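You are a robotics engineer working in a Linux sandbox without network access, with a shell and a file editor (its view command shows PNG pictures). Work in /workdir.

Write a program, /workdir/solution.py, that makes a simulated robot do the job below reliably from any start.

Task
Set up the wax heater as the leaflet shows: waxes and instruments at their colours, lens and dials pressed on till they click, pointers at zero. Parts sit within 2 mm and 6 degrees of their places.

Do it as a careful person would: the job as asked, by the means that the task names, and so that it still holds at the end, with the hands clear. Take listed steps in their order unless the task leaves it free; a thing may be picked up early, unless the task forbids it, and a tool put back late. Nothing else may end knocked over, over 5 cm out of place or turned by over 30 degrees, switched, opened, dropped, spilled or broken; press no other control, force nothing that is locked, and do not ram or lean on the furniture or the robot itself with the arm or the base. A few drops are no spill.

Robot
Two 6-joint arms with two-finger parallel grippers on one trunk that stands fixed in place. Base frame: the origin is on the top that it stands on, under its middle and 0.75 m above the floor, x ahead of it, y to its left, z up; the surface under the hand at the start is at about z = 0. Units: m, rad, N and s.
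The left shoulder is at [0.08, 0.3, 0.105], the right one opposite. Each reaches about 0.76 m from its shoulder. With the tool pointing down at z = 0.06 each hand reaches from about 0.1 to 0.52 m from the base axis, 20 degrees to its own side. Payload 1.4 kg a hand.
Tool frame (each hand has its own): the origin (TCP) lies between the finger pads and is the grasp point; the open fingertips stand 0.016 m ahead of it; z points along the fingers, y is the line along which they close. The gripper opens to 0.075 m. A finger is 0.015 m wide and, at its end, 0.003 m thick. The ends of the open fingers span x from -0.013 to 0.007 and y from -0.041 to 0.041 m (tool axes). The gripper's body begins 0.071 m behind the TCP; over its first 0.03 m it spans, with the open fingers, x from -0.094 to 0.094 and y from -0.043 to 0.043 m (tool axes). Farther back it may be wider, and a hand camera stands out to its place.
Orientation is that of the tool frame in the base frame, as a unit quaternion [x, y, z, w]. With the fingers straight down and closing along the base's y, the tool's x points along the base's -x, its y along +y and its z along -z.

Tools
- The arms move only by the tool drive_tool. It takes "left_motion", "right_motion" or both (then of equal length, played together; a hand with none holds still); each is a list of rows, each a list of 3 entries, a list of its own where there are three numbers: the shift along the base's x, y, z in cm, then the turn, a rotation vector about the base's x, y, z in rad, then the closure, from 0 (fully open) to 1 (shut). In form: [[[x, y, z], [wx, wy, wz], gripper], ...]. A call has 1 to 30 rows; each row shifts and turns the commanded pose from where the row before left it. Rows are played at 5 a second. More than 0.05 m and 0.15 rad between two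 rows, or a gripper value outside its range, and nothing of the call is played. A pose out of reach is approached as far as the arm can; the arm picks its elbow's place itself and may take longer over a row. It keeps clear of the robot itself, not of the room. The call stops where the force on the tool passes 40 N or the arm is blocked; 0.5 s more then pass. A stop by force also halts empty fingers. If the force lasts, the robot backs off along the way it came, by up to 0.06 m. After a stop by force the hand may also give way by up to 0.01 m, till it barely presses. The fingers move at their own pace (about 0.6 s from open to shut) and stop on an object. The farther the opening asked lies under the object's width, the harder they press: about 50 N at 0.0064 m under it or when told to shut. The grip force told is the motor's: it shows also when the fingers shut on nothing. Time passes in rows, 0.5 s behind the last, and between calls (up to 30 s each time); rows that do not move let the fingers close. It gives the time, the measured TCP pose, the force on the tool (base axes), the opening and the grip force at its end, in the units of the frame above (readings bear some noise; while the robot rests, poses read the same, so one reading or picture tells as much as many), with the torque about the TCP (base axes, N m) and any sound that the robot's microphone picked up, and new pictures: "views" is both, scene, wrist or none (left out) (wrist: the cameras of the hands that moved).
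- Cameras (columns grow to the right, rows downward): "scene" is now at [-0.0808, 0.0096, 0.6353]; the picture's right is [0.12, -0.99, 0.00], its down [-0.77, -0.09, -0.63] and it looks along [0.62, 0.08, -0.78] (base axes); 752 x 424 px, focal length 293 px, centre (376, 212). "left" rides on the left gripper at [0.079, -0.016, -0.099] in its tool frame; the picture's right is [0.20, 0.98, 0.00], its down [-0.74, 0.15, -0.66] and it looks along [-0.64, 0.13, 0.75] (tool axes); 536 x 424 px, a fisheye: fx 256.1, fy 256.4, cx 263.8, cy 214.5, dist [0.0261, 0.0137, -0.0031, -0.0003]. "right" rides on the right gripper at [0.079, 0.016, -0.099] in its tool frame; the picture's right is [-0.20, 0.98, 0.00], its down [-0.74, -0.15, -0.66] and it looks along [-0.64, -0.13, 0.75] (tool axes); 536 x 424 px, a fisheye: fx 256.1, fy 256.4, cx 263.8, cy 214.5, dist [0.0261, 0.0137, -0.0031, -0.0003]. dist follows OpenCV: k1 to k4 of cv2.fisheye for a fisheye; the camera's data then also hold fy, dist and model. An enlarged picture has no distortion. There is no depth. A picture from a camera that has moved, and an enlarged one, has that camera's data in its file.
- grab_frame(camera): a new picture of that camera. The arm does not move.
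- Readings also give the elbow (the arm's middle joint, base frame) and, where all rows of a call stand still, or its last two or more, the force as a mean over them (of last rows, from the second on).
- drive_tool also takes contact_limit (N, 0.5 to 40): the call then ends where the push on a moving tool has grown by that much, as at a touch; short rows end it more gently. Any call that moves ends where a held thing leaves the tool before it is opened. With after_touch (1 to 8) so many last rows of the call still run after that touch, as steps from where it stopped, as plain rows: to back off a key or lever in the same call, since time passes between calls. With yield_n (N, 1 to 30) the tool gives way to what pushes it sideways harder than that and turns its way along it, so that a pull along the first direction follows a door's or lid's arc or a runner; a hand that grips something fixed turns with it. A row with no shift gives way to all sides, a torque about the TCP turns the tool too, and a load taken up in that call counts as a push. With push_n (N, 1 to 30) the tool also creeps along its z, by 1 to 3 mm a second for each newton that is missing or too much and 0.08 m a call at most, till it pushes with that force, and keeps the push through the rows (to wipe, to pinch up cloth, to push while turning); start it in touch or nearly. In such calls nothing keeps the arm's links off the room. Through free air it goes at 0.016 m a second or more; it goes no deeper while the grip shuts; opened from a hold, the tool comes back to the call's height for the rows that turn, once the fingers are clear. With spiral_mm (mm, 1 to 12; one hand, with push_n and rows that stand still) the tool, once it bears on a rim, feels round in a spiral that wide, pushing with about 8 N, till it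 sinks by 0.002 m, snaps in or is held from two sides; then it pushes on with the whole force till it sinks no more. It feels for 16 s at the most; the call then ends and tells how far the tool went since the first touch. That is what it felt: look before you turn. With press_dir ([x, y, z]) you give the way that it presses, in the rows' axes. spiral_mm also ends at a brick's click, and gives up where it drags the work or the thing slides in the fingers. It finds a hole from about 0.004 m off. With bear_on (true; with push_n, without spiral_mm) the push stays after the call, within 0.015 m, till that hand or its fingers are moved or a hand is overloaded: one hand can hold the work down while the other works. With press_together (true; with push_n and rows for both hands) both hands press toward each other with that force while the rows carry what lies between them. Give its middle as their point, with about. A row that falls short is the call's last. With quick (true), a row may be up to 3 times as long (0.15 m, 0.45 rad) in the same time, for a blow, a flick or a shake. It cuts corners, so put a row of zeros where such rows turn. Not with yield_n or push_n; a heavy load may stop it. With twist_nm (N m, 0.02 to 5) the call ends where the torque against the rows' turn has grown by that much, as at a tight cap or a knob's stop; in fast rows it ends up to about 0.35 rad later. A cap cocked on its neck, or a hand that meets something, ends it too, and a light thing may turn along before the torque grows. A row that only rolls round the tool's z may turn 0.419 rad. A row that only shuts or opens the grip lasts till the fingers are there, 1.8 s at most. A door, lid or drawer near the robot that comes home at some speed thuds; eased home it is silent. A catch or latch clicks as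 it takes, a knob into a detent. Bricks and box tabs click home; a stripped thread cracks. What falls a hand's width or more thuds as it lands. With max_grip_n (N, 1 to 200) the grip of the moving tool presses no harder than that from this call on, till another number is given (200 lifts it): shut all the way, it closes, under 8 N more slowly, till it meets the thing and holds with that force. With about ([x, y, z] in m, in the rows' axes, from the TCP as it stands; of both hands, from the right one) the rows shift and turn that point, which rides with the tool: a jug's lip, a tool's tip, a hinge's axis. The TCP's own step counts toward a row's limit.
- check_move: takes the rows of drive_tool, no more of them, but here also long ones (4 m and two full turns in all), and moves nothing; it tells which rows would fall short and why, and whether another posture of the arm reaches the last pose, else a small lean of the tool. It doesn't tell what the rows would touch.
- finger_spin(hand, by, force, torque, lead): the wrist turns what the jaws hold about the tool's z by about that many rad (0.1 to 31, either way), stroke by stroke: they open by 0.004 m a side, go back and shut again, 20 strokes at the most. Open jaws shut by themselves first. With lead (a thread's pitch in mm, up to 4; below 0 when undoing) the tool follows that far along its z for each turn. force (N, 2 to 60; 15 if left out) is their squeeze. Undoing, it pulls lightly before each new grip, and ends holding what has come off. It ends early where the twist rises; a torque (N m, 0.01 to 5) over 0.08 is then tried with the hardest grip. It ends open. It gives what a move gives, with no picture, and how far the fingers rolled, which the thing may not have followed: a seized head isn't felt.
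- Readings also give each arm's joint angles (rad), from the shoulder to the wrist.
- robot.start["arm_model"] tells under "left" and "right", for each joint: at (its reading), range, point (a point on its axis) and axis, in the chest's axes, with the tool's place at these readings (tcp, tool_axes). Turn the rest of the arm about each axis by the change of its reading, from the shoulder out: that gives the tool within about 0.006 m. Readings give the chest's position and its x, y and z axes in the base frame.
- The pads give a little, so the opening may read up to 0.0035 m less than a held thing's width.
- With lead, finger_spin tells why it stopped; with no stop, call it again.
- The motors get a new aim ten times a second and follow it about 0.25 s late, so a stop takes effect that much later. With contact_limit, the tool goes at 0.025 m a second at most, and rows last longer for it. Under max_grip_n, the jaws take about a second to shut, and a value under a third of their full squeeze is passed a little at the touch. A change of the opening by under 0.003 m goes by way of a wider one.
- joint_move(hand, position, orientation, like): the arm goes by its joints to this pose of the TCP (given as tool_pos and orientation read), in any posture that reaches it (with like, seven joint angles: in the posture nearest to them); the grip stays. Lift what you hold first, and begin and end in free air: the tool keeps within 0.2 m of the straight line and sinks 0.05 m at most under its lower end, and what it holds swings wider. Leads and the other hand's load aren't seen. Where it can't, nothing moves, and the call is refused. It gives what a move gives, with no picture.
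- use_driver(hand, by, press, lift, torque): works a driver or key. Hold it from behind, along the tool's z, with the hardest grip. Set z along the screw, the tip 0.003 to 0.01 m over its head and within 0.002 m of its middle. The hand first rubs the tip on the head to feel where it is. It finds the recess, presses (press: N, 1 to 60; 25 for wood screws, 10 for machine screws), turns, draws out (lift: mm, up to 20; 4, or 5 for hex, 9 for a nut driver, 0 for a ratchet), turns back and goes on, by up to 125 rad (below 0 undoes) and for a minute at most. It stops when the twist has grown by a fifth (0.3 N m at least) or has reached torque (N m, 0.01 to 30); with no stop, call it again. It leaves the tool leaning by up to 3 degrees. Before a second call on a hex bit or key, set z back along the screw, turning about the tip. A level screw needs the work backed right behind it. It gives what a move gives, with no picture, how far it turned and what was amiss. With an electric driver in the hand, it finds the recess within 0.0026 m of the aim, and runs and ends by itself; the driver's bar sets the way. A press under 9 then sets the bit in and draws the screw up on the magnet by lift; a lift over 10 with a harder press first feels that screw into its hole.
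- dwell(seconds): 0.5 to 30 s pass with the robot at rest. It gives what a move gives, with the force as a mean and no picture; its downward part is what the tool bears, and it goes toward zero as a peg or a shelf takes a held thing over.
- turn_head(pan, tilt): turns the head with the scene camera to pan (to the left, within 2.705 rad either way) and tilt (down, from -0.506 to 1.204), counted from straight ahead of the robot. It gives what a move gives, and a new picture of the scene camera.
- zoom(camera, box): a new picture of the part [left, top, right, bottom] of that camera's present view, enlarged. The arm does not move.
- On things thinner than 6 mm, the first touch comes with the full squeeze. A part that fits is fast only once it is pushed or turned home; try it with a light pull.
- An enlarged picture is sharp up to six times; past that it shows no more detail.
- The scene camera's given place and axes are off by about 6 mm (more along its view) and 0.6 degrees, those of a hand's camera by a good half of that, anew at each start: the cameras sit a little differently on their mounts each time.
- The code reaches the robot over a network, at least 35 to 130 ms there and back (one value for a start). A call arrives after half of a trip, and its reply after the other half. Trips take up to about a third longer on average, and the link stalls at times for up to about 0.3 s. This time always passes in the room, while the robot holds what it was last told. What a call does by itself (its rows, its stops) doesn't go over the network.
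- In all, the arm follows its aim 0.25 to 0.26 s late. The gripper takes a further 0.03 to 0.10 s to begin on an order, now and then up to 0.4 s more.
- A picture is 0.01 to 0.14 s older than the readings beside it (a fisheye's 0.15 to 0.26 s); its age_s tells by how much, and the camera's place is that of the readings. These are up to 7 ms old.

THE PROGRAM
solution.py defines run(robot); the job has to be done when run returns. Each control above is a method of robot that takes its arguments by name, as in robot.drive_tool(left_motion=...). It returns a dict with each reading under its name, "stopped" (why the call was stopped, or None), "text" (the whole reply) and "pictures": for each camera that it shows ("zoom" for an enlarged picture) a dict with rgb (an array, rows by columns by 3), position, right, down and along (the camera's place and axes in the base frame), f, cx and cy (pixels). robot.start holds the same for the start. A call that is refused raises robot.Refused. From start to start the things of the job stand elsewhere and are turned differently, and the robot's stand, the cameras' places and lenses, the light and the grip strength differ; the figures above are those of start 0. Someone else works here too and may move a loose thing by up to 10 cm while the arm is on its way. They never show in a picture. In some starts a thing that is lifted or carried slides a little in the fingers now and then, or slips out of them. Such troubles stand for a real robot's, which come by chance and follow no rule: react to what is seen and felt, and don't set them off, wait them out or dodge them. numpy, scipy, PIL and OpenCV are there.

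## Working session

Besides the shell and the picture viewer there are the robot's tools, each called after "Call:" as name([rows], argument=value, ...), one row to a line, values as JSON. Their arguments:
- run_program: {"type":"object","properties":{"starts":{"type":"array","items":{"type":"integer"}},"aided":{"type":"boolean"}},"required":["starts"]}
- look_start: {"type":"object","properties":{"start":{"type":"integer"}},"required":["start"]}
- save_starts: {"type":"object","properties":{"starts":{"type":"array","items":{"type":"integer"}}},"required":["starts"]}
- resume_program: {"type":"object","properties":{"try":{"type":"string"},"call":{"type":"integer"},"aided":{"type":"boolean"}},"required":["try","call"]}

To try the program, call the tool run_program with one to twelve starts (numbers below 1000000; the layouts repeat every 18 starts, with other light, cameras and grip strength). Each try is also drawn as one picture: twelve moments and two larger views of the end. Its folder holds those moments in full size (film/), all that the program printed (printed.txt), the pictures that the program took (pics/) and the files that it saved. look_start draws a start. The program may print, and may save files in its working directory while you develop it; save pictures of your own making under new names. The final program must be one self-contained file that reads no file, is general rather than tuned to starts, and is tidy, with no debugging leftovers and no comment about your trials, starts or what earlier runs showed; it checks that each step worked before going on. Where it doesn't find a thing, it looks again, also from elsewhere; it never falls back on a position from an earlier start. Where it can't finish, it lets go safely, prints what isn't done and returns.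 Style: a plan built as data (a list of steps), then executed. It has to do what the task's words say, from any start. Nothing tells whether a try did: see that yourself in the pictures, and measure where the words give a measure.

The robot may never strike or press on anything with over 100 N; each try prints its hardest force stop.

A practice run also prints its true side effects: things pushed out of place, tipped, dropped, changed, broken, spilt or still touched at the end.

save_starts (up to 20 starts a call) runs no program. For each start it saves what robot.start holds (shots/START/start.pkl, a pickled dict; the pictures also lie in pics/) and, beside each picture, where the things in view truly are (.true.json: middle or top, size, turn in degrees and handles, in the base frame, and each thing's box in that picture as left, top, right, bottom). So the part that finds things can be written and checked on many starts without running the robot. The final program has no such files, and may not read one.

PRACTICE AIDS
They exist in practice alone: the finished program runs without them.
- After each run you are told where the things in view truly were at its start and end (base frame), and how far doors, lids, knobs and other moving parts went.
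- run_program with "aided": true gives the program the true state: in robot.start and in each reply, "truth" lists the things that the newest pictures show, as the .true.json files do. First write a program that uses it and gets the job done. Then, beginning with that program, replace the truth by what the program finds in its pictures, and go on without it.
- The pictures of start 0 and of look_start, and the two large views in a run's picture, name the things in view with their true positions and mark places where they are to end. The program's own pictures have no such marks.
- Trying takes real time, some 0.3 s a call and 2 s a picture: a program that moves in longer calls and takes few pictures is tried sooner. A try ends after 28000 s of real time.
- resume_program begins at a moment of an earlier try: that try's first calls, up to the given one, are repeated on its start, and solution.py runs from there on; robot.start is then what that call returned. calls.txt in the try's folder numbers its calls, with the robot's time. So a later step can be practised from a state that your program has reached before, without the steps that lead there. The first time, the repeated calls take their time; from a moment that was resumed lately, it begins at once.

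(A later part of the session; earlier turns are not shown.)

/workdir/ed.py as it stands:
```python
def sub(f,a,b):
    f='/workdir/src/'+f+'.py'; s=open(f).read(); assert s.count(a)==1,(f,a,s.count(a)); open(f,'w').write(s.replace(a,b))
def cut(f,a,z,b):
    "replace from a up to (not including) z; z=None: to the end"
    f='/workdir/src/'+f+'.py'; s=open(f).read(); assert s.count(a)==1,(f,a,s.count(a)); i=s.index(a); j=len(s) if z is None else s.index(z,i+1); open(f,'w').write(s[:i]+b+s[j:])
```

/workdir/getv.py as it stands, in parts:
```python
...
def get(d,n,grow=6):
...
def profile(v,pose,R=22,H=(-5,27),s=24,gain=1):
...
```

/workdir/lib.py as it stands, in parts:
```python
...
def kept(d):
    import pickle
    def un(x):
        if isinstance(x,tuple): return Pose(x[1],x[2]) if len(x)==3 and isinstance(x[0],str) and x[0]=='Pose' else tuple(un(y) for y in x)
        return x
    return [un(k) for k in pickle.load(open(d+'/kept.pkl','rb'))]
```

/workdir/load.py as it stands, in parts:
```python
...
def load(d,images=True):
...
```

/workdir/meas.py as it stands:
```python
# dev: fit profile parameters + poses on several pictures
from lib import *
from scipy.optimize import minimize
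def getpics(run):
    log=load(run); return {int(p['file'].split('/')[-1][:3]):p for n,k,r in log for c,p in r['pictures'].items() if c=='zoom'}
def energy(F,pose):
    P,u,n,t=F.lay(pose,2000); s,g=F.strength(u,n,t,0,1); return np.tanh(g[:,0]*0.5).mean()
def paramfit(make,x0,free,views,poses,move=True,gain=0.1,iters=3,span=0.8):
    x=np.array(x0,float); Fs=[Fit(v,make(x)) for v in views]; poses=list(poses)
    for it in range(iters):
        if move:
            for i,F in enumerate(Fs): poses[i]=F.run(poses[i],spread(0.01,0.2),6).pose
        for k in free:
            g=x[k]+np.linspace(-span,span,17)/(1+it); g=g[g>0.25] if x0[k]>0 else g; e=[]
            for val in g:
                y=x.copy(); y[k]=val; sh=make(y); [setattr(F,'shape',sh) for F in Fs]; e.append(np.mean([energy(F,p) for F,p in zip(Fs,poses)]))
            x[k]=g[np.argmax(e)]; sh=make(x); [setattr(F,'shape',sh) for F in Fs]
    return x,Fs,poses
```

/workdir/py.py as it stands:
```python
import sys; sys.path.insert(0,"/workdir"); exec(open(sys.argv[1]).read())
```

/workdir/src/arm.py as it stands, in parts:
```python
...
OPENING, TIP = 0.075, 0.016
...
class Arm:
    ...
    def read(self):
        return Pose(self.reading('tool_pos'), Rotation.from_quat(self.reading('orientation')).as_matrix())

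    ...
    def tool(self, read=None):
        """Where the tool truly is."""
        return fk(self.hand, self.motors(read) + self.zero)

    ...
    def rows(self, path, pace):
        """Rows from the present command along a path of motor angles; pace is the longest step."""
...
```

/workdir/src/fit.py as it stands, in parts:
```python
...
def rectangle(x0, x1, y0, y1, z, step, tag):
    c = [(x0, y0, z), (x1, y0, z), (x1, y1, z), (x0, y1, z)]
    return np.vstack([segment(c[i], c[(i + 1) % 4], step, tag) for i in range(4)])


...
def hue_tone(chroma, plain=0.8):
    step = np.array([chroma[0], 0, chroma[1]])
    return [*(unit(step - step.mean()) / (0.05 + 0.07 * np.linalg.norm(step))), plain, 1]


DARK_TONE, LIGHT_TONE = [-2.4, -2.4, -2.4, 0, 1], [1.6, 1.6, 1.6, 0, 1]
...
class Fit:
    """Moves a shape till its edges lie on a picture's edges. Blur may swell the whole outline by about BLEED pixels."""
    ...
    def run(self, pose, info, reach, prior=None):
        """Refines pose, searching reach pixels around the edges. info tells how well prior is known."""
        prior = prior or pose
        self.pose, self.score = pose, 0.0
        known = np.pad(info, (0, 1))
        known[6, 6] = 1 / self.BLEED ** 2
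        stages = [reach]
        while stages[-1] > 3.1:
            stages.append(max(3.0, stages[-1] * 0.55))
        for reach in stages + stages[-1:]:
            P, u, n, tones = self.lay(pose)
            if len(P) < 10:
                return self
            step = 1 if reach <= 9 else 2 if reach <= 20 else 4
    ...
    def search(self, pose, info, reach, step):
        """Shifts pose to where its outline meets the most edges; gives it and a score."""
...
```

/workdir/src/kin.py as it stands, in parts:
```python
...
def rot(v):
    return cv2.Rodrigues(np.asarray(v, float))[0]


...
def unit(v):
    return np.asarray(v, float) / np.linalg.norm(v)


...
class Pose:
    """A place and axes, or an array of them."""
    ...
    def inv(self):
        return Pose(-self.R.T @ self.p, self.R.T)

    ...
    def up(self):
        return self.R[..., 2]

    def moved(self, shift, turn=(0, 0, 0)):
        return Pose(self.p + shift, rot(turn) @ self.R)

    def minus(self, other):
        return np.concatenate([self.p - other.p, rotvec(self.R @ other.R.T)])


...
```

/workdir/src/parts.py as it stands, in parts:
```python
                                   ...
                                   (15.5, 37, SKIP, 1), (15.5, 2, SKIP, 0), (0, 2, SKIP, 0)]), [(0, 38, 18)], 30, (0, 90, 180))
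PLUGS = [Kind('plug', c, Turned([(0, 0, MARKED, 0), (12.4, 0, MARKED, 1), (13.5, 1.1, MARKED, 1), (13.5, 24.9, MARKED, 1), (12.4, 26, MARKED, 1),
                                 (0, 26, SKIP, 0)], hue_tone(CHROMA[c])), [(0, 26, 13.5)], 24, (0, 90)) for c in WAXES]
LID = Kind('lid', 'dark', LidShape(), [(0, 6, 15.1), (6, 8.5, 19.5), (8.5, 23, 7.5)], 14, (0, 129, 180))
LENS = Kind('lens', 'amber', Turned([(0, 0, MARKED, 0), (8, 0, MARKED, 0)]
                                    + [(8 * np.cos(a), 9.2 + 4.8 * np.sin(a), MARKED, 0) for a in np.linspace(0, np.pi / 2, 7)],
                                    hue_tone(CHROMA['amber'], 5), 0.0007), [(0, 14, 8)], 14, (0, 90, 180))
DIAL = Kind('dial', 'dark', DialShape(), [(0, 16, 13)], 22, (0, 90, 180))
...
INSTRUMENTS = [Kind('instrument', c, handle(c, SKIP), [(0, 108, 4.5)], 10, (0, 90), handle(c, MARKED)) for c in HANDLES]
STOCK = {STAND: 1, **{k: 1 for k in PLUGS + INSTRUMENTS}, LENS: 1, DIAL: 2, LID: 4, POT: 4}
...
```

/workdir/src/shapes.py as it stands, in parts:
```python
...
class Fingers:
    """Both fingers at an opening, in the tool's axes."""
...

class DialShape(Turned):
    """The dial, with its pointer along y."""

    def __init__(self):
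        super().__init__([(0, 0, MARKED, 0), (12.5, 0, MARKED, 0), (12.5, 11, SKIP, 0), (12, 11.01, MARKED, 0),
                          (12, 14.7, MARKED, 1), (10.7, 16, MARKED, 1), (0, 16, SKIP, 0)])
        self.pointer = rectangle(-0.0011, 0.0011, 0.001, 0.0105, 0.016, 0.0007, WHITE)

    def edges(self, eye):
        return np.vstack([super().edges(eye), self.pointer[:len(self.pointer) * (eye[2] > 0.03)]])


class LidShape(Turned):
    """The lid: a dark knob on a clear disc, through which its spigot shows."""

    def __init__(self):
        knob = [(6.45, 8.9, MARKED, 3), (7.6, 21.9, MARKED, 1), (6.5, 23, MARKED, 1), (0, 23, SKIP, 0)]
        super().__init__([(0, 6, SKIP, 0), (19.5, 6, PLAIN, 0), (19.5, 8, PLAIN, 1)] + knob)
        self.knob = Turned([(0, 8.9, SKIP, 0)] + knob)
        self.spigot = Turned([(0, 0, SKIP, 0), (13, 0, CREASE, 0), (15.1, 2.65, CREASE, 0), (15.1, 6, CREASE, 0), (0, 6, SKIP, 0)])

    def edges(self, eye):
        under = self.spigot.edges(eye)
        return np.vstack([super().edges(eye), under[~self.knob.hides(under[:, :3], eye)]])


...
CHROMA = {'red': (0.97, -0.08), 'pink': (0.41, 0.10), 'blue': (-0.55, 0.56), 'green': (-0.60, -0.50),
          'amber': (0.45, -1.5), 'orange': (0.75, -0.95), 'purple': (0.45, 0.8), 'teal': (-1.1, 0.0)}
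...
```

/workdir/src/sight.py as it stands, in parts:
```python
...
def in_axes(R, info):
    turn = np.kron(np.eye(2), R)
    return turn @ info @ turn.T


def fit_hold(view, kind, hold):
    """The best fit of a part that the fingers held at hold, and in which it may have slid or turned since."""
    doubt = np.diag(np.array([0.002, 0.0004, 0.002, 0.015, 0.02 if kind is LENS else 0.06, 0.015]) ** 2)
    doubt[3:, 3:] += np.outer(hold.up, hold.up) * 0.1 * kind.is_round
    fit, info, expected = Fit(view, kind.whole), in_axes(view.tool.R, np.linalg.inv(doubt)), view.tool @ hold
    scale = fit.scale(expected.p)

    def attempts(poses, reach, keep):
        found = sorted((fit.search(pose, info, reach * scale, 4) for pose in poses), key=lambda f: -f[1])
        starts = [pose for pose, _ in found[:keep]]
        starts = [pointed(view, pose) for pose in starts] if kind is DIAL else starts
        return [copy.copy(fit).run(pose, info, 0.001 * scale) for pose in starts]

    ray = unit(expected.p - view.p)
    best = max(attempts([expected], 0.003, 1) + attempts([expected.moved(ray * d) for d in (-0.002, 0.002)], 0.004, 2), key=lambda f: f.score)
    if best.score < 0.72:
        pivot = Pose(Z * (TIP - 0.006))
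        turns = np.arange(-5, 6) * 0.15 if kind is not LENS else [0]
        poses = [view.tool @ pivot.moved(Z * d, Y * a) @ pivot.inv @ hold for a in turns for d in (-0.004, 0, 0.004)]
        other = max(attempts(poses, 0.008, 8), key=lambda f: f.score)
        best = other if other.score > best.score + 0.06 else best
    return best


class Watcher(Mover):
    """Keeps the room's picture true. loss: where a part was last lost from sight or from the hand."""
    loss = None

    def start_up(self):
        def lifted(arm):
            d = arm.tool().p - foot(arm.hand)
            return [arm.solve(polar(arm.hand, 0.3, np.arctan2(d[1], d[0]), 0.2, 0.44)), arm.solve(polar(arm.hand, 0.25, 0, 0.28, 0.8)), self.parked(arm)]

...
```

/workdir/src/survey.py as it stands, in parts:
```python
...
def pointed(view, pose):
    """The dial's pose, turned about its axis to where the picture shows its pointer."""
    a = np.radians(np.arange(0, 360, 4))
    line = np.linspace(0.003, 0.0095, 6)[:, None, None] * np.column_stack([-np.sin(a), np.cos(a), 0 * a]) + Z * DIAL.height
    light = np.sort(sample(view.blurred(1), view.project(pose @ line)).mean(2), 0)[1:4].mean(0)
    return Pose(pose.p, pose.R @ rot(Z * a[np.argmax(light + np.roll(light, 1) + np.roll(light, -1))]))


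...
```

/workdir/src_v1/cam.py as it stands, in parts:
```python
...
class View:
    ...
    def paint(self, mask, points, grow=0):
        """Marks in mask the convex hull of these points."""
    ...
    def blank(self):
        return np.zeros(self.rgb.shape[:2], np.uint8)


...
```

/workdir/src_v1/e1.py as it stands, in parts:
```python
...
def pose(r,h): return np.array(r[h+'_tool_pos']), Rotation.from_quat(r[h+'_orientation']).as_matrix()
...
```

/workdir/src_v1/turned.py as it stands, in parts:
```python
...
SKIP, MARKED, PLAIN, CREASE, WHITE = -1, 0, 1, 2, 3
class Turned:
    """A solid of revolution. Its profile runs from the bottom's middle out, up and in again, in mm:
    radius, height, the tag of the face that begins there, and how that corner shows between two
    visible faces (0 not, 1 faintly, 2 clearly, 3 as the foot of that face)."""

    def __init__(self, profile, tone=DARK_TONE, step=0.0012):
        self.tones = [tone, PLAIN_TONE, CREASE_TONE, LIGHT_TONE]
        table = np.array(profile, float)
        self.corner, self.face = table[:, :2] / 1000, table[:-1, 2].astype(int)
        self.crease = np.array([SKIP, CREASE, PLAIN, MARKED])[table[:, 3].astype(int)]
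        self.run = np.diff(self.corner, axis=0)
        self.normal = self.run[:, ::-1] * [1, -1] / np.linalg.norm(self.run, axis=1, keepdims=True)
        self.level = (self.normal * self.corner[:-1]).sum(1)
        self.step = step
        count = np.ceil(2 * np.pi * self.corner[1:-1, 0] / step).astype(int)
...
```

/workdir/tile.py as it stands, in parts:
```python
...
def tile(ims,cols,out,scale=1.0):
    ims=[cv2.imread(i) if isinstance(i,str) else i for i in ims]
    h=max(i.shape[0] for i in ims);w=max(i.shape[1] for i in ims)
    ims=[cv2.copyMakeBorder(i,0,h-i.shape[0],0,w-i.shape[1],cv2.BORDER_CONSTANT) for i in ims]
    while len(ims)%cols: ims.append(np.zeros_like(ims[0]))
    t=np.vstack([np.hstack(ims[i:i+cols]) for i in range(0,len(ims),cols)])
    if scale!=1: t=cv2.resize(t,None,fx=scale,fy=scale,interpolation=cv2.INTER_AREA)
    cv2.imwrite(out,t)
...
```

```bash
cd /workdir && cat > /tmp/a.py <<'E'
import pickle,collections
L=pickle.load(open('runs/013_start2/log.pkl','rb'))
for n in (417,423,428,429,826,2183): print(n,[(t['name'][:9]) for t in L[n][2]['truth']])
s={}
for n,kw,r in L:
    for t in r.get('truth',[]): s[t['name']]=t['size']
print(s)
E
python3 /tmp/a.py
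```

```text
417 ['wax heate', 'steel wax', 'red wax p', 'clear pot', 'steel wax', 'pink wax ', 'clear pot', 'steel wax', 'blue wax ', 'clear pot', 'steel wax', 'green wax', 'clear pot', 'instrumen', 'orange wa', 'purple wa']
423 ['wax heate', 'steel wax', 'red wax p', 'clear pot', 'steel wax', 'pink wax ', 'clear pot', 'steel wax', 'blue wax ', 'clear pot', 'steel wax', 'green wax', 'clear pot', 'instrumen', 'orange wa', 'purple wa']
428 ['wax heate', 'steel wax', 'red wax p', 'clear pot', 'steel wax', 'pink wax ', 'clear pot', 'steel wax', 'blue wax ', 'clear pot', 'steel wax', 'green wax', 'clear pot', 'instrumen', 'orange wa', 'purple wa']
429 ['wax heate', 'steel wax', 'red wax p', 'clear pot', 'steel wax', 'pink wax ', 'clear pot', 'steel wax', 'blue wax ', 'clear pot', 'steel wax', 'green wax', 'clear pot', 'instrumen', 'orange wa', 'purple wa']
826 ['wax heate', 'steel wax', 'clear pot', 'steel wax', 'clear pot', 'steel wax', 'blue wax ', 'clear pot', 'steel wax', 'clear pot', 'instrumen', 'orange wa', 'purple wa', 'teal waxi', 'heater di', 'heater di']
2183 ['wax heate', 'steel wax', 'red wax p', 'clear pot', 'steel wax', 'clear pot', 'steel wax', 'blue wax ', 'clear pot', 'steel wax', 'green wax', 'clear pot', 'instrumen', 'orange wa', 'purple wa', 'teal waxi']
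{'wax heater': [0.22, 0.144, 0.055], 'steel wax pot': [0.036, 0.036, 0.038], 'red wax plug': [0.027, 0.027, 0.026], 'clear pot lid': [0.039, 0.039, 0.023], 'pink wax plug': [0.027, 0.027, 0.026], 'blue wax plug': [0.027, 0.027, 0.026], 'green wax plug': [0.027, 0.027, 0.026], 'instrument stand': [0.108, 0.022, 0.03], 'orange waxing instrument': [0.009, 0.009, 0.108], 'purple waxing instrument': [0.009, 0.009, 0.108], 'teal waxing instrument': [0.009, 0.009, 0.108], 'heater dial': [0.026, 0.026, 0.016]}
```

```bash
cd /workdir && cat > /tmp/d.py <<'E'
from getv import *
import pickle
d='runs/013_start2';K=kept(d);L=pickle.load(open(d+'/log.pkl','rb'))
out=open(d+'/out.txt').read().split('\n')
down={}
for l in out:
    m=re.match(r'\[(\d+)\]   down \[([^\]]*)\]',l)
    if m: down[int(m[1])]=np.array(m[2].split(),float)
E={}
for n,(a,kw,r) in enumerate(L):
    if r.get('heard')=='snap' or r.get('heard')==['snap']:
        k=[k for k in K if k[1]=='hold' and k[0]<n][-1]; kind=list(STOCK)[k[3]]
        E.setdefault(kind.name,[]).append(np.append(k[6].R.T@down[n][:3],r['right_wrist_force'][2]))
        if kind is LENS: print(n,k[0],E[kind.name][-1],k[4].p*1000,k[4].up)
for k,e in E.items(): print(k,np.mean(e,0),np.std(e,0),len(e))
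print(repr(L[433][2]['heard']))
E
python3 py.py /tmp/d.py
```

```text
433 428 [-2.488   0.0079  2.0248  5.7   ] [ 1.0946 -0.1158 21.2174] [-0.0497  0.0129 -0.9987]
461 453 [-1.4234 -0.0942  2.5564  3.1   ] [ 2.2356 -0.0364 20.4757] [-0.1087  0.0179 -0.9939]
475 468 [-1.0201 -0.311   2.4254  5.1   ] [ 2.8885 -0.0224 20.2582] [-0.129   0.012  -0.9916]
488 482 [-0.3227 -0.4466  3.3773  6.8   ] [ 3.9139  0.0161 19.2019] [-0.1646  0.0184 -0.9862]
522 517 [-1.6931 -0.2981  1.9064  5.5   ] [ 1.1801 -0.0908 18.5455] [-0.0151  0.0072 -0.9999]
535 529 [-1.4381 -0.2247  2.0424  2.8   ] [ 1.0474 -0.1194 18.3104] [-0.0568  0.0231 -0.9981]
549 542 [-1.1072 -1.0842  1.9541  2.7   ] [ 0.9259 -0.2102 18.2485] [-0.0696  0.0389 -0.9968]
561 556 [-1.2899 -0.6958  3.9952  0.4   ] [ 1.1105 -0.2408 18.0874] [-0.0792  0.0382 -0.9961]
575 568 [-1.5767 -0.6982  3.8414  4.5   ] [ 1.0355 -0.1787 17.813 ] [-0.0812  0.0355 -0.9961]
592 581 [-1.5207 -1.0203  3.7452  3.8   ] [ 1.2428 -0.1274 17.5383] [-0.0893  0.0359 -0.9954]
lens [-1.388  -0.4865  2.7869  4.04  ] [0.5214 0.3557 0.814  1.771 ] 10
dial [ 1.0968  0.2337 -1.8701  5.6319] [0.7471 0.6108 0.7271 3.6044] 47
'snap'
```

```bash
cd /workdir && cat > /tmp/d.py <<'E'
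from getv import *
vs,ps=[],[]
for n,e in ((428,(-1.7,0,1.8)),(517,(-1.5,0,1.7)),(529,(-1.4,0,1.9)),(542,(-1.2,0,1.8))):
    v,p=get('013_start2',n); p=Pose(p.p-v.tool.R@np.array(e)/1000); vs.append(v); ps.append(p)
def mk(x):
    r,h,top,ch=x
    return Turned([(0,0,MARKED,0),(r-ch,0,MARKED,0),(r,ch,MARKED,0)]+[(r*np.cos(a),h+(top-h)*np.sin(a),MARKED,0) for a in np.linspace(0,np.pi/2,9)],hue_tone(CHROMA['amber'],5),0.0007)
ims=[profile(v,p,12,(-8,20),18) for v,p in zip(vs,ps)]
for r in (7.8,7.9,8):
    x,Fs,p2=paramfit(mk,[r,9.2,13.8,0.3],[1,2,3],vs,ps,iters=4); print(x,[round(f.score,2) for f in Fs])
    print(np.array([np.append(v.tool.R.T@(a.p-b.p),v.tool.R.T@a.up)*1000 for v,a,b in zip(vs,p2,ps)]).round(1))
tile(ims,4,'/tmp/t.png',0.8)
E
python3 py.py /tmp/d.py
```

```text
[ 7.8     9.675  13.8333  0.2667] [0.88, 0.66, 0.91, 0.9]
[[  -0.1    0.4   -0.1  -74.5   -4.3 -997.2]
 [  -2.5   -0.5    5.  -144.    19.1 -989.4]
 [   0.2    0.4   -0.1  -51.1    5.2 -998.7]
 [   0.7    0.6   -0.6  -73.7  -14.4 -997.2]]
[ 7.9     9.5833 13.5583  0.2667] [0.71, 0.71, 0.89, 0.89]
[[  -2.3   -0.3    4.  -139.1   34.6 -989.7]
 [   0.5    0.4   -3.   278.7   -0.4 -960.4]
 [  -0.1    0.4    0.2  -46.   -13.2 -998.9]
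 [   0.3    0.5   -0.2  -56.4  -15.1 -998.3]]
[ 8.      9.6    13.9167  0.2667] [0.87, 0.62, 0.89, 0.88]
[[  -1.5    0.1    1.7  -51.7   -4.  -998.7]
 [  -1.2    1.5    1.1    4.1 -281.1 -959.7]
 [  -1.     0.2    1.6  -56.3  -18.1 -998.2]
 [  -0.9    0.2    1.1  -14.    12.3 -999.8]]
```

View /tmp/t.png

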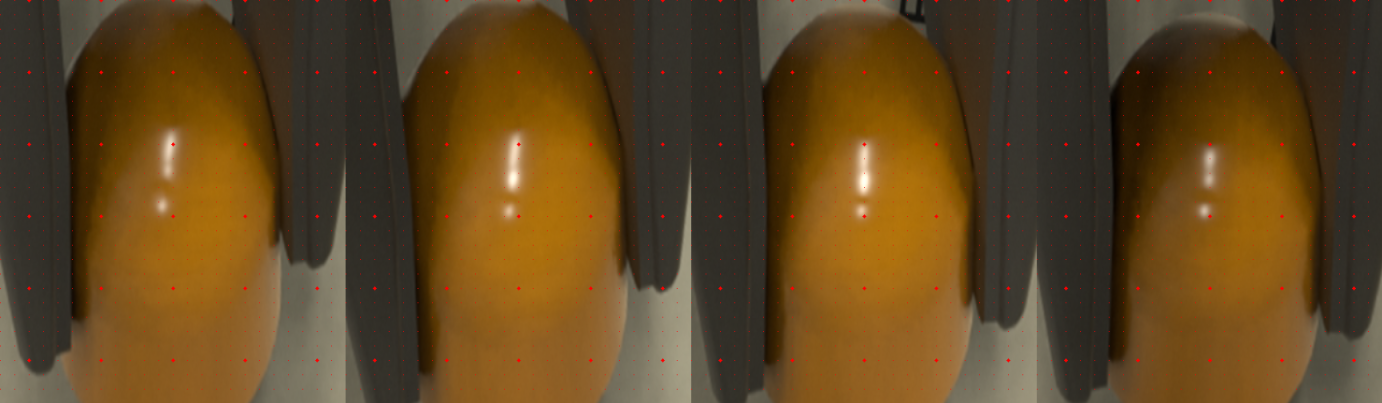

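```bash
cd /workdir && python3 - <<'E'
import re,numpy as np
np.set_printoptions(precision=1,suppress=True,linewidth=200)
L=open('runs/013_start2/out.txt').read().split('\n'); prev='';rows=[];hand=''
for l in L:
    if ' move ' in l: hand=l.split()[2]
    m=re.match(r'\[(\d+)\]   settle \[([^\]]*)\]',l)
    if m and 'settle' not in prev: rows.append([int(m[1]),hand=='left',*map(float,m[2].split())])
    prev=l
R=np.array(rows)
for h in (1,0):
    r=R[R[:,1]==h]
    for i in range(0,len(r),12): print(h,int(r[i,0]),r[i:i+12,2:].mean(0),r[i:i+12,2:].std(0))
E
sed -n 65,72p runs/013_start2/out.txt | cut -c1-150; sed -n 94,100p runs/013_start2/out.txt | cut -c1-150; python3 - <<'E'
import pickle
L=pickle.load(open('/workdir/runs/013_start2/log.pkl','rb'))
for n in list(range(96,104))+[139,140,141,142]:
    a,k,r=L[n]; print(n,a,len(k.get('right_motion',k.get('left_motion',[]))),[l for l in r['text'].split('\n') if 'reach' in l or 'short' in l],r.get('right_tool_pos'))
E
```

```text
1 41 [ 0.2 -0.   0.3] [0.7 0.9 2.1]
1 366 [-0.1  0.  -0.8] [0.6 0.8 0.5]
0 150 [-0.1  0.1  0.2] [1.2 0.5 1. ]
0 302 [-0.5  0.3 -0.3] [0.4 0.4 0.5]
0 455 [-2.1 -2.  -3. ] [4.2 5.3 8.1]
0 655 [-0.1 -0.  -0.2] [0.7 0.6 0.7]
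0 730 [-0.3 -0.2 -0.1] [0.5 0.4 0.5]
0 818 [-0.3  0.1  1. ] [0.5 0.6 3. ]
0 907 [-0.3  0.2  0. ] [0.4 0.5 0.4]
0 1030 [-0.3  0.8  0.9] [0.5 0.4 0.5]
0 1130 [0.1 1.  0.8] [0.4 0.4 0.5]
0 1262 [-0.1  1.6  0.8] [0.7 0.4 0.5]
0 1375 [0.  1.6 0.1] [0.8 0.3 0.4]
0 1520 [1.6 1.1 0.4] [1.2 1.4 0.8]
0 1650 [0.4 0.3 0.2] [0.8 0.3 0.4]
0 1782 [ 0.2  0.4 -0.3] [0.7 0.4 0.5]
0 1899 [ 3.3  0.  -0.2] [0.8 0.5 0.2]
0 2059 [ 3.7 -0.7 -0.5] [1.1 0.3 0.9]
0 2189 [ 1.4 -0.3  0.2] [0.5 0.6 0.7]
[92] STEP pot in the blue well 164
[94]  move right 2.79 last [152.1 184.5   0.8] [20, 19]
[97]   locate pot 0.927 [-0.3  6.9  3.6] 1 True
[100]   locate pot 0.932 [-0.6  0.   0.3] 1 True
[103] TROUBLE out of reach
[104]  move left 4.34 last [282.5 226.5   8.5] [30, 29]
[108]   locate pot 0.865 [ 8.6  0.6 -1.9] 1 True
[110]   locate pot 0.875 [ 0.5 -0.  -0.1] 1 True
[135] STEP pot in the green well 234
[137]  move right 2.86 last [152.  191.7   2.1] [20, 20]
[139]   locate pot 0.932 [ 0.7 -0.2  0.5] 1 True
[142] TROUBLE out of reach
[145]  move right 3.07 last [152.8 191.6   1.7] [20, 20]
[147]   locate pot 0.894 [ 1.2 -0.3  0.4] 1 True
[150]   settle [ 2.8 -0.   2.3]
96 drive_tool 1 [] [0.1472, 0.1849, 0.0964]
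97 zoom 0 [] None
98 check_move 6 ['every row is in reach'] None
99 drive_tool 1 [] [0.1487, 0.1927, 0.1001]
100 zoom 0 [] None
101 check_move 6 ['every row is in reach'] None
102 drive_tool 1 [] [0.1474, 0.1927, 0.0828]
103 drive_tool 10 ['right hand out of reach, approached as far as the arm can: row 3 (row 3: the arm would meet the other arm; short by 0.011 m and 0.017 rad)'] [0.1443, 0.1922, 0.056]
139 zoom 0 [] None
140 check_move 6 ['every row is in reach'] None
141 drive_tool 1 [] [0.1472, 0.1927, 0.0866]
142 drive_tool 10 ['right hand out of reach, approached as far as the arm can: row 3 (row 3: the arm would meet the other arm; short by 0.009 m and 0.017 rad)'] [0.1452, 0.1928, 0.0587]
```

```bash
cd /workdir && sed -n '/^def fit_part/,$p' src/survey.py; grep -n "^def \|^class " src/survey.py src/cam.py src/kin.py | cut -c1-150; grep seated runs/013_start2/out.txt | cut -c1-120
```

```text
def fit_part(view, kind, poses, reach, info, screens=(), keep=1, held=False):
    """The best fit of a part near any of these poses."""
    fit = Fit(view, kind.whole if held else kind.shape, screens).near(poses, reach, info, keep)
    if kind is DIAL:
        turned = copy.copy(fit).run(pointed(view, fit.pose), info, 5)
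        fit = max(fit, turned, key=lambda f: f.score)
    return fit


def purity(fit, kind):
    """The share of the fitted part's inside that has the part's colour."""
    view = fit.view
    P, u, n, tones = fit.lay(fit.pose)
    marked = (tones == fit.tones[MARKED]).all(1)
    if kind.colour == 'steel' or not marked.any():
        return float(kind.colour == 'steel')
    at = (u + n * 0.002 * fit.scale(fit.pose.p))[marked]
    inside = sample(view.blurred(1), at[None])[0]
    chroma = chroma_of(inside) - view.cast
    if kind.colour == 'dark':
        return float(((inside.mean(1) < 0.55 * np.percentile(view.rgb[::8, ::8], 80)) & (np.linalg.norm(chroma, axis=1) < 0.45)).mean())
    return float(has_colour(chroma, kind.colour, 0.6).mean())


def fit_resting(view, kind, poses, reach, room, screens, doubt, keep=1):
    """The best fit of a part that lies about; one that may well lie flat is taken to. doubt is that of the view's height."""
    fit = fit_part(view, kind, poses, reach, spread((0.03, 0.03, doubt + 0.001), 0.1), screens, keep)
    R, middle = kind.settled(fit.pose.R), fit.pose @ kind.middle
    prior = kind.resting(middle, R, room.level(middle))
    start = prior.moved(middle - prior @ kind.middle)
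    level = copy.copy(fit).run(start, spread((0.03, 0.03, doubt), (0.012, 0.012, 0.2)), max(5.0, 0.002 * fit.scale(middle)), prior)
    uneven = len({room.level(p) for p in prior @ (kind.hull[::2] * 1.2)}) > 1
    fit.score -= 0.04 if uneven else 0.15
    fit = max(fit, level, key=lambda f: f.score)
    fit.is_level = fit is level
    overturned = fit.pose.up[2] < (0.5 if kind in (POT, LID, LENS) else -0.5) and kind not in PLUGS
    fit.score *= min(1.0, 0.3 + purity(fit, kind)) * min(1.0, 0.25 + fit.seen) * (1.0 if not overturned else 0.9 if kind is LENS else 0.75)
    return fit


def find_at(view, kind, point, room, screens, upright, doubt):
    """The best fit of a part that rests where the view shows point."""
    ray, level = unit(point - view.p), room.level(point)
    poses = []
    for R in kind.attitudes(upright):
        middle = kind.resting(point, R, level) @ kind.middle
        poses.append(kind.resting(view.p + ray * (middle[2] - view.p[2]) / ray[2], R, level))
    reach = 0.03 if kind.height > 0.1 or kind is STAND else 0.024 if kind is POT else 0.008
    return fit_resting(view, kind, poses, reach, room, screens, doubt, 2)


def find_parts(chart, wanted, room, screens, doubt):
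    """Looks for so many parts of each kind, standing and lying."""
    found = []
    for kind in (k for k in STOCK if wanted.get(k)):
        spots = chart.spots(kind.colour, kind.blot, 0.2, 3 * wanted[kind] + (6 if kind.colour in ('dark', 'steel') else 1))
        for upright in (True, False):
            sure = [p for p in found if p.kind is kind and p.score > SURE and kind not in PLUGS + [LENS, STAND]]
            if len(sure) < wanted[kind]:
                fits = [find_at(chart.view, kind, point, room, screens, upright, doubt) for point in spots]
                parts = [Part(kind, f.pose, f.score) for f in fits if f.score > 0.5]
                found += [p for p in parts if not any(g.kind is kind and np.linalg.norm(g.middle - p.middle) < 0.006 for g in room.ghosts)]
                found = distinct(found, wanted, chart.view.p)
        chart.cover([s for p in found if p.kind is kind and p.score > SURE for s in p.solids()], 3)
    return found


def distinct(parts, wanted, eye):
    """The best of these finds that neither stand in one another's place nor hide behind one another."""
    kept = []
    for part in sorted(parts, key=lambda p: -p.score - 0.15 * (p.kind is STAND)):
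        sight = part.middle + np.linspace(-0.02, 0.06, 41)[:, None] * unit(eye - part.middle)
        clash = any(s.distance(sight).min() < 0 for other in kept for s in other.solids() if other.kind not in INSTRUMENTS)
        clash |= any(s.distance(other.middle) < 0.003 for other in kept for s in part.solids())
        if not clash and sum(p.kind is part.kind for p in kept) < wanted.get(part.kind, 0):
            kept.append(part)
    return kept


def find_loose(view, room, wanted, known, doubt, centre, half, on_deck):
    """The wanted parts that a view shows on the table and, if asked, on the heater's deck; known: solids that are accounted for."""
    body, fitted = heater_body(room.heater), room.fitted(room.heater)
    chart = Chart(view, 0.004, centre, half)
    chart.cover([body] + fitted + BASES + BASE_PLATES + room.leaflet[:1] + known)
    chart.keep_off(room.sides)
    found = find_parts(chart, wanted, room, [body] + fitted, doubt)
    if on_deck and np.all(np.abs(room.heater.p[:2] - centre) < np.add(half, 0.05)):
        chart = Chart(view, DECK, room.heater.p[:2], (0.14, 0.14))
        chart.cover(fitted + known + [s for part in found if part.score > SURE for s in part.solids()])
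        chart.free &= body.distance(chart.points) < 0.016
        found += find_parts(chart, wanted, room, fitted, doubt)
    return [part for part in distinct(found, wanted, view.p) if part.score > 0.55]


def refind_heater(view, room, reach):
    """The heater, within reach of where it was."""
    turns = (0, -0.15, 0.15, -0.3, 0.3, -0.45, 0.45)[:7 if reach > 0.05 else 1]
    fit = Fit(view, room.heater_shape()).near([room.heater.moved(Z * 0, Z * a) for a in turns], reach, spread(0.015, 0.08), 3)
    wider = copy.copy(fit).run(fit.pose if reach > 0.03 else room.heater, spread(0.02, 0.08), 0.04 * view.f[0])
    return max(fit, wider, key=lambda f: f.score)


def find_heater(view):
    """The heater, from pairs of its coloured wells or bars."""
    chart = Chart(view, DECK - 0.012)
    spots = [(x, p) for x, colour in zip(WELL_X, WAXES) for size in (0.03, 0.008) for p in chart.spots(colour, size, 0.2, 4)]
    poses = []
    for xa, a in spots:
        for xb, b in spots:
            if xb - xa > 0.1 and abs(np.linalg.norm(b - a) - (xb - xa)) < 0.008:
                R = rot(Z * np.arctan2(b[1] - a[1], b[0] - a[0]))
                poses += [Pose(a - R @ [xa, y, DECK], R) for y in (WELL_Y, -0.0285)]
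    return Fit(view, HeaterShape()).near(poses, 0.008, spread(0.015, 0.04), 3) if poses else None


PLATE = Marks([segment((*a, 0.002), (*b, 0.002), 0.002, MARKED) for a, b in (
    ((-0.035, 0.025), (-0.035, -0.023)), ((-0.029, -0.03), (0.029, -0.03)), ((0.035, -0.023), (0.035, 0.025)))], [DARK_TONE])


def true_eye(view, heater):
    """The scene camera's place, set right by the arms' base plates and by the heater standing flat."""
    given = Pose(view.p, view.R)
    sightings = [(given, spread(0.007, 0.011)), heater.sighting(flat(heater.pose), spread((1, 1, 0.001), (0.008, 0.008, 1)))]
    for hand, s in SIDE.items():
        end = Pose(foot(hand) - s * Y * 0.07, rot(Z * np.pi * (s < 0)))
        plate = Fit(view, PLATE).near([end], 0.025, spread(0.01, 0.01))
        if plate.score > 0.6:
            sightings.append(plate.sighting(end, spread(0.0005, 0.1)))
    step = np.linalg.solve(sum(info for _, info in sightings), sum(info @ eye.minus(given) for eye, info in sightings))
    return given.moved(step[:3], step[3:])


def find_furniture(chart, table):
    """The two square mats, and the leaflet as a leaning board with its prop."""
    light = chart.rgb.mean(2) / np.median(chart.rgb.mean(2)[table])
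    neutral = (np.linalg.norm(chart.chroma - (-0.015, 0.03), axis=2) < 0.11) & chart.free
    on_table = spread((0.02, 0.02, 1e-4), (1e-3, 1e-3, 0.05))
    square = Marks([rectangle(-0.13, 0.13, -0.13, 0.13, MAT, 0.006, 0)], [step_tone((118, 120, 124), (185, 172, 146))])
    grey, mats = neutral & (light > 0.4) & (light < 0.92), []
    for _ in range(2):
        pose = Fit(chart.view, square).near([chart.block(grey, (0.13, 0.13), 0.02)], 0.012, on_table).pose
        mats.append(Solid(pose, (0.13, 0.13, MAT)))
        neutral &= mats[-1].distance(chart.points) > 0.015
        grey &= neutral
    edge = Marks([segment((0, 0.21, 0.001), (0, -0.21, 0.001), 0.005, 0), segment((0, -0.21, 0), (0.035, -0.21, 0.1), 0.004, 0),
                  segment((0.035, 0.21, 0.1), (0, 0.21, 0), 0.004, 0)], [[-2, 0, 6, 0, 1]])
    pose = chart.block(neutral & (chart.points[..., 0] > 0.42), (0.06, 0.215), 0.03)
    poses = [pose @ Pose((x, 0, 0), rot(Z * a)) for x in (-0.06, -0.1) for a in np.radians((-3, -1.5, 0, 1.5, 3))]
    pose = Fit(chart.view, edge).near(poses, 0.03, on_table, 2).pose
    board = pose @ Pose(Z * 0, rot(Y * 0.33)) @ Pose((0.006, 0, 0.15))
    return mats, [Solid(board, (0.008, 0.213, 0.155)), Solid(pose @ Pose((0.16, 0, 0)), (0.06, 0.21, 0.28))]


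def table_cast(view):
    """The scene camera's colour cast, from the table top between the arms."""
    near = Chart(view, -0.012, (0.17, 0), (0.07, 0.25))
    return np.median(near.chroma[near.free], 0) + view.cast - TABLE_CHROMA


def find_sides(chart, table):
    """Blocks that stand for the next table on the left and for the wall on the right."""
    table = cv2.morphologyEx(table.astype(np.uint8), cv2.MORPH_OPEN, np.ones((7, 7))) > 0
    rows = [i for i in range(0, len(table), 4) if table[i].any()]
    sides = []
    for s, height in ((1, 0.05), (-1, 1.0)):
        ends = chart.view.on_level(np.array([chart.px[i][table[i]][::-s][0] for i in rows]), 0.0)
        sides.append(Solid(Pose(Y * s * (np.percentile(s * ends[:, 1], 80) + 0.5)), (2, 0.5, height)))
    return sides


def chart_room(view, room, arms):
    """Finds what the scene camera's view shows of the heater and the furniture; tells whether the heater is there."""
    view.cast = table_cast(view)
    if room.eye is None:
        heater = find_heater(view)
        if heater is None or heater.score < 0.45:
            return False
        room.eye = true_eye(view, heater)
        room.heater = flat(room.eye @ Pose(view.p, view.R).inv @ heater.pose)
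    view.p, view.R = room.eye.p, room.eye.R
    if room.sides:
        heater = max((refind_heater(view, room, reach) for reach in (0.008, 0.12)), key=lambda f: f.score)
        if heater.score < 0.4:
            return False
        if np.linalg.norm(heater.pose.minus(room.heater) * [1, 1, 0, 0, 0, 0.1]) > 0.004:
            room.heater = flat(heater.pose)
    chart = Chart(view, 0.004)
    chart.cover([heater_body(room.heater)] + room.fitted(room.heater) + BASES + BASE_PLATES + arms)
    table = (np.linalg.norm(chart.chroma - TABLE_CHROMA, axis=2) < 0.08) & chart.free
    room.sides = room.sides or find_sides(chart, table)
    chart.keep_off(room.sides)
    room.mats, room.leaflet = find_furniture(chart, table)
    return True
src/survey.py:7:def chroma_of(rgb):
src/survey.py:12:def has_colour(chroma, colour, most=0.4):
src/survey.py:23:def heater_body(pose):
src/survey.py:27:class Chart:
src/survey.py:88:def pointed(view, pose):
src/survey.py:96:def fit_part(view, kind, poses, reach, info, screens=(), keep=1, held=False):
src/survey.py:105:def purity(fit, kind):
src/survey.py:120:def fit_resting(view, kind, poses, reach, room, screens, doubt, keep=1):
src/survey.py:136:def find_at(view, kind, point, room, screens, upright, doubt):
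src/survey.py:147:def find_parts(chart, wanted, room, screens, doubt):
src/survey.py:163:def distinct(parts, wanted, eye):
src/survey.py:175:def find_loose(view, room, wanted, known, doubt, centre, half, on_deck):
src/survey.py:190:def refind_heater(view, room, reach):
src/survey.py:198:def find_heater(view):
src/survey.py:215:def true_eye(view, heater):
src/survey.py:228:def find_furniture(chart, table):
src/survey.py:249:def table_cast(view):
src/survey.py:255:def find_sides(chart, table):
src/survey.py:266:def chart_room(view, room, arms):
src/cam.py:4:class View:
src/cam.py:76:def stitch(views, f):
src/kin.py:19:def rot(v):
src/kin.py:23:def rotvec(R):
src/kin.py:27:def unit(v):
src/kin.py:31:def wrap(a):
src/kin.py:35:class Pose:
src/kin.py:64:def stack(poses):
src/kin.py:68:class Solid:
src/kin.py:99:def foot(hand):
src/kin.py:103:def tool_axes(yaw, tilt):
src/kin.py:108:def chain(hand, q):
src/kin.py:123:def fk(hand, q):
src/kin.py:127:def ik(hand, pose):
src/kin.py:147:def joint_margin(q):
src/kin.py:151:def heading_of(R):
src/kin.py:155:def flat(pose, level=0.0):
[63]   seated pot in the red well 0.747 0.793 [-0.3  0.1 -0.  -2.4 -1.5  0. ]
[92]   seated pot in the pink well 0.733 0.788 [ 0.5 -0.9  0.1 -6.9 -1.   0. ]
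[135]   seated pot in the blue well 0.756 0.789 [ 0.3 -0.3 -0.  -4.3 -3.3  0. ]
[173]   seated pot in the green well 0.822 0.792 [-0.5  0.2 -0.2 -5.7  1.5 -0. ]
[204]   seated red wax in its pot 48 1
[251]   seated pink wax in its pot 47 1
[279]   seated blue wax in its pot 48 1
[310]   seated green wax in its pot 48 1
[332]   seated lid on the red wax 0.742 1 [-0.  -0.1 -0.  -1.4  2.8  0. ]
[358]   seated lid on the pink wax 0.71 1 [ 0.9  0.9 -0.8 -1.8  3.4  0. ]
[386]   seated lid on the blue wax 0.737 1 [ -0.7   1.4  -0.3 -10.8  -4.   -0. ]
[412]   seated lid on the green wax 0.74 1 [ 0.6  1.1 -0.2 -8.4 -8.6 -0. ]
[2170]   seated stand in its frame 0.73 0.883 [-1.7  0.5  0.8 27.9 12.4 -2.1]
[2199]   seated orange instrument in its ring 0.864 1 [-0.7  1.9  0.6 29.5  8.4  0. ]
```

```bash
cd /workdir && cat ed.py && cp -r src src_v2 && cat > /tmp/e.py <<'E'
from ed import *
# shapes
cut('shapes','class DialShape','class LidShape','''class DialShape(Turned):
    """The dial, with its pointer along y and twelve ribs round its lower part."""

    def __init__(self):
        super().__init__([(0, 0, MARKED, 0), (12.47, 0, MARKED, 0), (12.47, 11.3, MARKED, 0), (12.47, 14.5, MARKED, 1),
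                          (11.03, 16, MARKED, 1), (0, 16, SKIP, 0)])
        self.pointer = rectangle(-0.0013, 0.0013, 0.0019, 0.0112, 0.0162, 0.0007, WHITE)

    def edges(self, eye):
        rows = super().edges(eye)
        rib = np.where(rows[:, 5] == 0, np.abs(np.cos(6 * np.arctan2(rows[:, 1], rows[:, 0]))), 0.75)
        rows[:, :2] *= 1 + 0.049 * (rib * (rows[:, 2] < 0.0113))[:, None]
        return np.vstack([rows, self.pointer[:len(self.pointer) * (eye[2] > 0.03)]])


''')
sub('turned','''visible faces (0 not, 1 faintly, 2 clearly, 3 as the foot of that face)."""

    def __init__(self, profile, tone=DARK_TONE, step=0.0012):
''','''visible faces (0 not, 1 faintly, 2 clearly, 3 as the foot of that face). slack: how well its size is known."""

    def __init__(self, profile, tone=DARK_TONE, step=0.0012, slack=0.00006):
        self.slack = slack
''')
sub('fit','known[6, 6] = 1 / self.BLEED ** 2',"known[6, 6] = 1 / (self.BLEED ** 2 + (getattr(self.shape, 'slack', 0) * self.scale(pose.p)) ** 2)")
sub('parts','''(8, 0, MARKED, 0)]
                                    + [(8 * np.cos(a), 9.2 + 4.8 * np.sin(a), MARKED, 0) for a in np.linspace(0, np.pi / 2, 7)],
                                    hue_tone(CHROMA['amber'], 5), 0.0007)''','''(7.83, 0, MARKED, 0)]
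                                    + [(7.83 * np.cos(a), 9.6 + 4.2 * np.sin(a), MARKED, 0) for a in np.linspace(0, np.pi / 2, 7)],
                                    hue_tone(CHROMA['amber'], 5), 0.0007, 0.0002)''')
sub('parts','''Turned([(0, 0, MARKED, 0), (12.4, 0, MARKED, 1), (13.5, 1.1, MARKED, 1), (13.5, 24.9, MARKED, 1), (12.4, 26, MARKED, 1),
                                 (0, 26, SKIP, 0)]''','''Turned([(0, 0.15, MARKED, 0), (12.25, 0.15, MARKED, 1), (13.33, 1.2, MARKED, 1), (13.33, 24.8, MARKED, 1),
                                 (12.25, 25.85, MARKED, 1), (0, 25.85, SKIP, 0)]''')
cut('sight','def fit_hold','class Watcher','''def moved_by(kind, pose, before):
    """How far a part's outline has gone between two poses."""
    if kind.is_round and kind is not DIAL:
        return np.linalg.norm(pose @ kind.middle - before @ kind.middle) + kind.radius * np.linalg.norm(pose.up - before.up)
    return np.linalg.norm(pose @ kind.hull - before @ kind.hull, axis=1).max()


def fit_hold(view, kind, hold):
    """The best fit of a part that the fingers took at hold, and in which it may have slid or turned since."""
    doubt = np.diag(np.array([0.0015, 0.0004, 0.001, 0.01, 0.004 if kind is LENS else 0.015 if kind in INSTRUMENTS else 0.05, 0.01]) ** 2)
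    doubt[3:, 3:] += np.outer(hold.up, hold.up) * 0.1 * (kind is DIAL)
    fit, info, expected = Fit(view, kind.whole), in_axes(view.tool.R, np.linalg.inv(doubt)), view.tool @ hold
    scale = fit.scale(expected.p)

    def attempts(poses, reach, keep):
        found = sorted((fit.search(pose, info, reach * scale, 4) for pose in poses), key=lambda f: -f[1])
        starts = [pose for pose, _ in found[:keep]]
        starts = [pointed(view, pose) for pose in starts] if kind is DIAL else starts
        return [copy.copy(fit).run(pose, info, 0.001 * scale) for pose in starts]

    def merit(found):
        return found.score - 0.09 * np.tanh(moved_by(kind, found.pose, expected) / 0.008)

    ray = unit(expected.p - view.p)
    fits = [copy.copy(fit).run(expected, info, 0.002 * scale)] + attempts([expected], 0.003, 1)
    fits += attempts([expected.moved(ray * d) for d in (-0.002, 0.002)], 0.004, 2)
    if max(map(merit, fits)) < 0.75:
        pivot = Pose(Z * (TIP - 0.006))
        turns = np.arange(-5, 6) * 0.15 if kind is not LENS else [0]
        fits += attempts([view.tool @ pivot.moved(Z * d, Y * a) @ pivot.inv @ hold for a in turns for d in (-0.004, 0, 0.004)], 0.008, 8)
    return max(fits, key=merit)


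''')
E
python3 py.py /tmp/e.py && cat > holderr.py <<'E'
# usage: holderr.py RUN [kind] : refit the holds seen before each aim with the present code; error against the truth in tool axes
from getv import *
import pickle
np.set_printoptions(precision=1)
NAME={'pot':'wax pot','plug':'plug','lid':'lid','lens':'lens','dial':'dial','stand':'stand','instrument':'waxing'}
E={}
for run in sys.argv[1].split(','):
  d='runs/'+run;K=kept(d);L=pickle.load(open(d+'/log.pkl','rb')); last=None; loc=0;cnt={}
  for k in K:
    if k[1]=='located': first=None
    if k[1]=='hold': last=k; first=first or k
    if k[1]!='aim' or last is None: continue
    n,_,hand,ki,H,P=k; kind=list(STOCK)[ki]; h_,last=last,None
    if len(sys.argv)>2 and kind.name not in sys.argv[2]: continue
    cnt[kind]=cnt.get(kind,0)+1
    if cnt[kind]>12: continue
    v,p=get(run,h_[0],2+0.006*900); T=L[n][2]['truth']+L[n-1][2]['truth']
    v.mask=v.blank()
    for f in Fingers(v.width).both: v.paint(v.mask,v.tool@f.rings.reshape(-1,3),2+0.006*v.f[0])
    f=fit_hold(v,kind,first[8]); hs=[t for t in T if t['name']=='wax heater']; ts=[t for t in T if NAME[kind.name] in t['name']]
    if not hs or not ts: print(n,kind.name,'%.2f'%f.score,v.tool.R.T@(f.pose.p-p.p)*1000,(v.tool.inv@f.pose).minus(first[8])*1000); continue
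    h=hs[0]; t=min(ts,key=lambda t:np.linalg.norm(t['centre']-p.p))
    true=(p@P.inv)@(H@(Pose([*h['centre'][:2],0],rot(Z*np.radians(h['yaw']))).inv@np.array(t['centre'])))
    e=v.tool.R.T@(f.pose@(Z*kind.height/2)-true)*1000; E.setdefault(kind.name,[]).append(e)
    if len(sys.argv)>2: print(n,kind.name,'%.2f'%f.score,e,'tilt %.0f %d'%(np.degrees(np.arccos(f.pose.up[2])),t['tilt']),(v.tool.inv@f.pose).minus(first[8])*1000)
for k,e in E.items(): print(k,len(e),np.mean(e,0),np.std(e,0))
E
python3 holderr.py 013_start2 | tail -8;  python3 holderr.py 013_start2 instrument,lens
```

```text
def sub(f,a,b):
    f='/workdir/src/'+f+'.py'; s=open(f).read(); assert s.count(a)==1,(f,a,s.count(a)); open(f,'w').write(s.replace(a,b))
def cut(f,a,z,b):
    "replace from a up to (not including) z; z=None: to the end"
    f='/workdir/src/'+f+'.py'; s=open(f).read(); assert s.count(a)==1,(f,a,s.count(a)); i=s.index(a); j=len(s) if z is None else s.index(z,i+1); open(f,'w').write(s[:i]+b+s[j:])
543 lens 0.82 [ 0.1  0.  -0.5] [ 0.3 -0.2 -1.3 34.5  4.8  0.8]
557 lens 0.77 [-0.1 -0.  -0.3] [ 0.3 -0.2 -1.2 36.5  5.9  0.7]
pot 8 [-0.3 -0.6 -0.1] [0.5 0.4 0.4]
plug 8 [-0.2 -0.6  0.9] [0.3 0.6 0.5]
lid 8 [-0.2  0.1  0.3] [0.7 0.4 0.4]
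dial 12 [ 0.6 -0.4  0.5] [0.4 0.5 0.5]
stand 2 [-1.6  0.5  0.1] [0.8 0.3 0. ]
instrument 11 [ 0.2 -0.7 -1.9] [1.  0.6 3.8]
426 lens 0.87 [-0.4 -0.1  0.6] [ 1.6  0.1  0.8  2.9  2.3 -0.4]
429 lens 0.81 [ 0.6  0.1 -1. ] [ 1.6 -0.1  1.1 33.3  5.8  1.2]
441 lens 0.83 [-1.  -0.2  0.9] [ 0.9 -0.4  2.7 34.2  9.7  0.9]
446 lens 0.81 [ 0.1  0.  -0.7] [ 2.4  0.   0.4 28.2  9.4  1.8]
454 lens 0.79 [-0.2 -0.1 -0.3] [ 1.9 -0.1  1.1 35.4  8.2  1.7]
469 lens 0.79 [ 0.7  0.1 -1.8] [ 3.5  0.1 -0.7 30.1  7.2  1.6]
483 lens 0.71 [-1.   0.1  0.4] [ 2.8  0.1  0.5 12.1  4.9  0.9]
515 lens 0.90 [-0.1 -0.1  0.3] [ 1.4  0.2 -2.1 -7.4  2.6 -0.2]
518 lens 0.84 [ 0.3  0.  -0.5] [ 0.8 -0.1 -1.  20.8  2.4  0.3]
530 lens 0.86 [ 0.1  0.  -0.4] [ 0.4 -0.1 -1.1 23.2  2.6  0.3]
543 lens 0.82 [ 0.1  0.  -0.5] [ 0.3 -0.2 -1.3 34.5  4.8  0.8]
557 lens 0.77 [-0.1 -0.  -0.3] [ 0.3 -0.2 -1.2 36.5  5.9  0.7]
2184 instrument 0.85 [-0.9 -1.   0.4] tilt 1 1 [ 0.8  0.2  0.1  1.2  1.3 -0.4]
2188 instrument 0.83 [ 0.1 -0.5  2.7] tilt 0 1 [  0.1  -0.    2.9   0.6 -11.8  -0.2]
2225 instrument 0.79 [-0.8 -2.   0.6] tilt 1 1 [ 0.   0.2  0.8 -1.7  4.5  0.3]
2228 instrument 0.72 [ 2.2 -1.  -0.4] tilt 10 2 [  -5.4   -0.8    1.2   22.3 -137.7   -2. ]
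2232 instrument 0.76 [2.  0.2 1.9] tilt 5 11 [ -11.8   -2.5    3.3   55.5 -270.6   -2.6]
2235 instrument 0.73 [-0.1 -0.7 -5.3] tilt 4 14 [  -7.9   -1.2   -4.1   21.  -161.2   -1.9]
2242 instrument 0.72 [ 0.3 -0.1 -7. ] tilt 4 20 [ -13.3   -2.2   -5.9   39.8 -264.3   -1.5]
2251 instrument 0.72 [ 0.7 -0.3 -7.1] tilt 4 20 [ -13.3   -2.2   -5.9   40.8 -264.7   -1.6]
2259 instrument 0.71 [-0.6 -0.3 -0.4] tilt 23 23 [ 0.9 -0.1  0.2  7.  15.5 -1.3]
2266 instrument 0.75 [ 0.3 -0.4 -7.5] tilt 3 19 [ -13.4   -2.4   -5.8   47.7 -270.8   -2. ]
2273 instrument 0.71 [-0.6 -1.2  0.9] tilt 4 20 [ -15.1   -3.     1.5   49.8 -274.7   -2.1]
instrument 11 [ 0.2 -0.7 -1.9] [1.  0.6 3.8]
```

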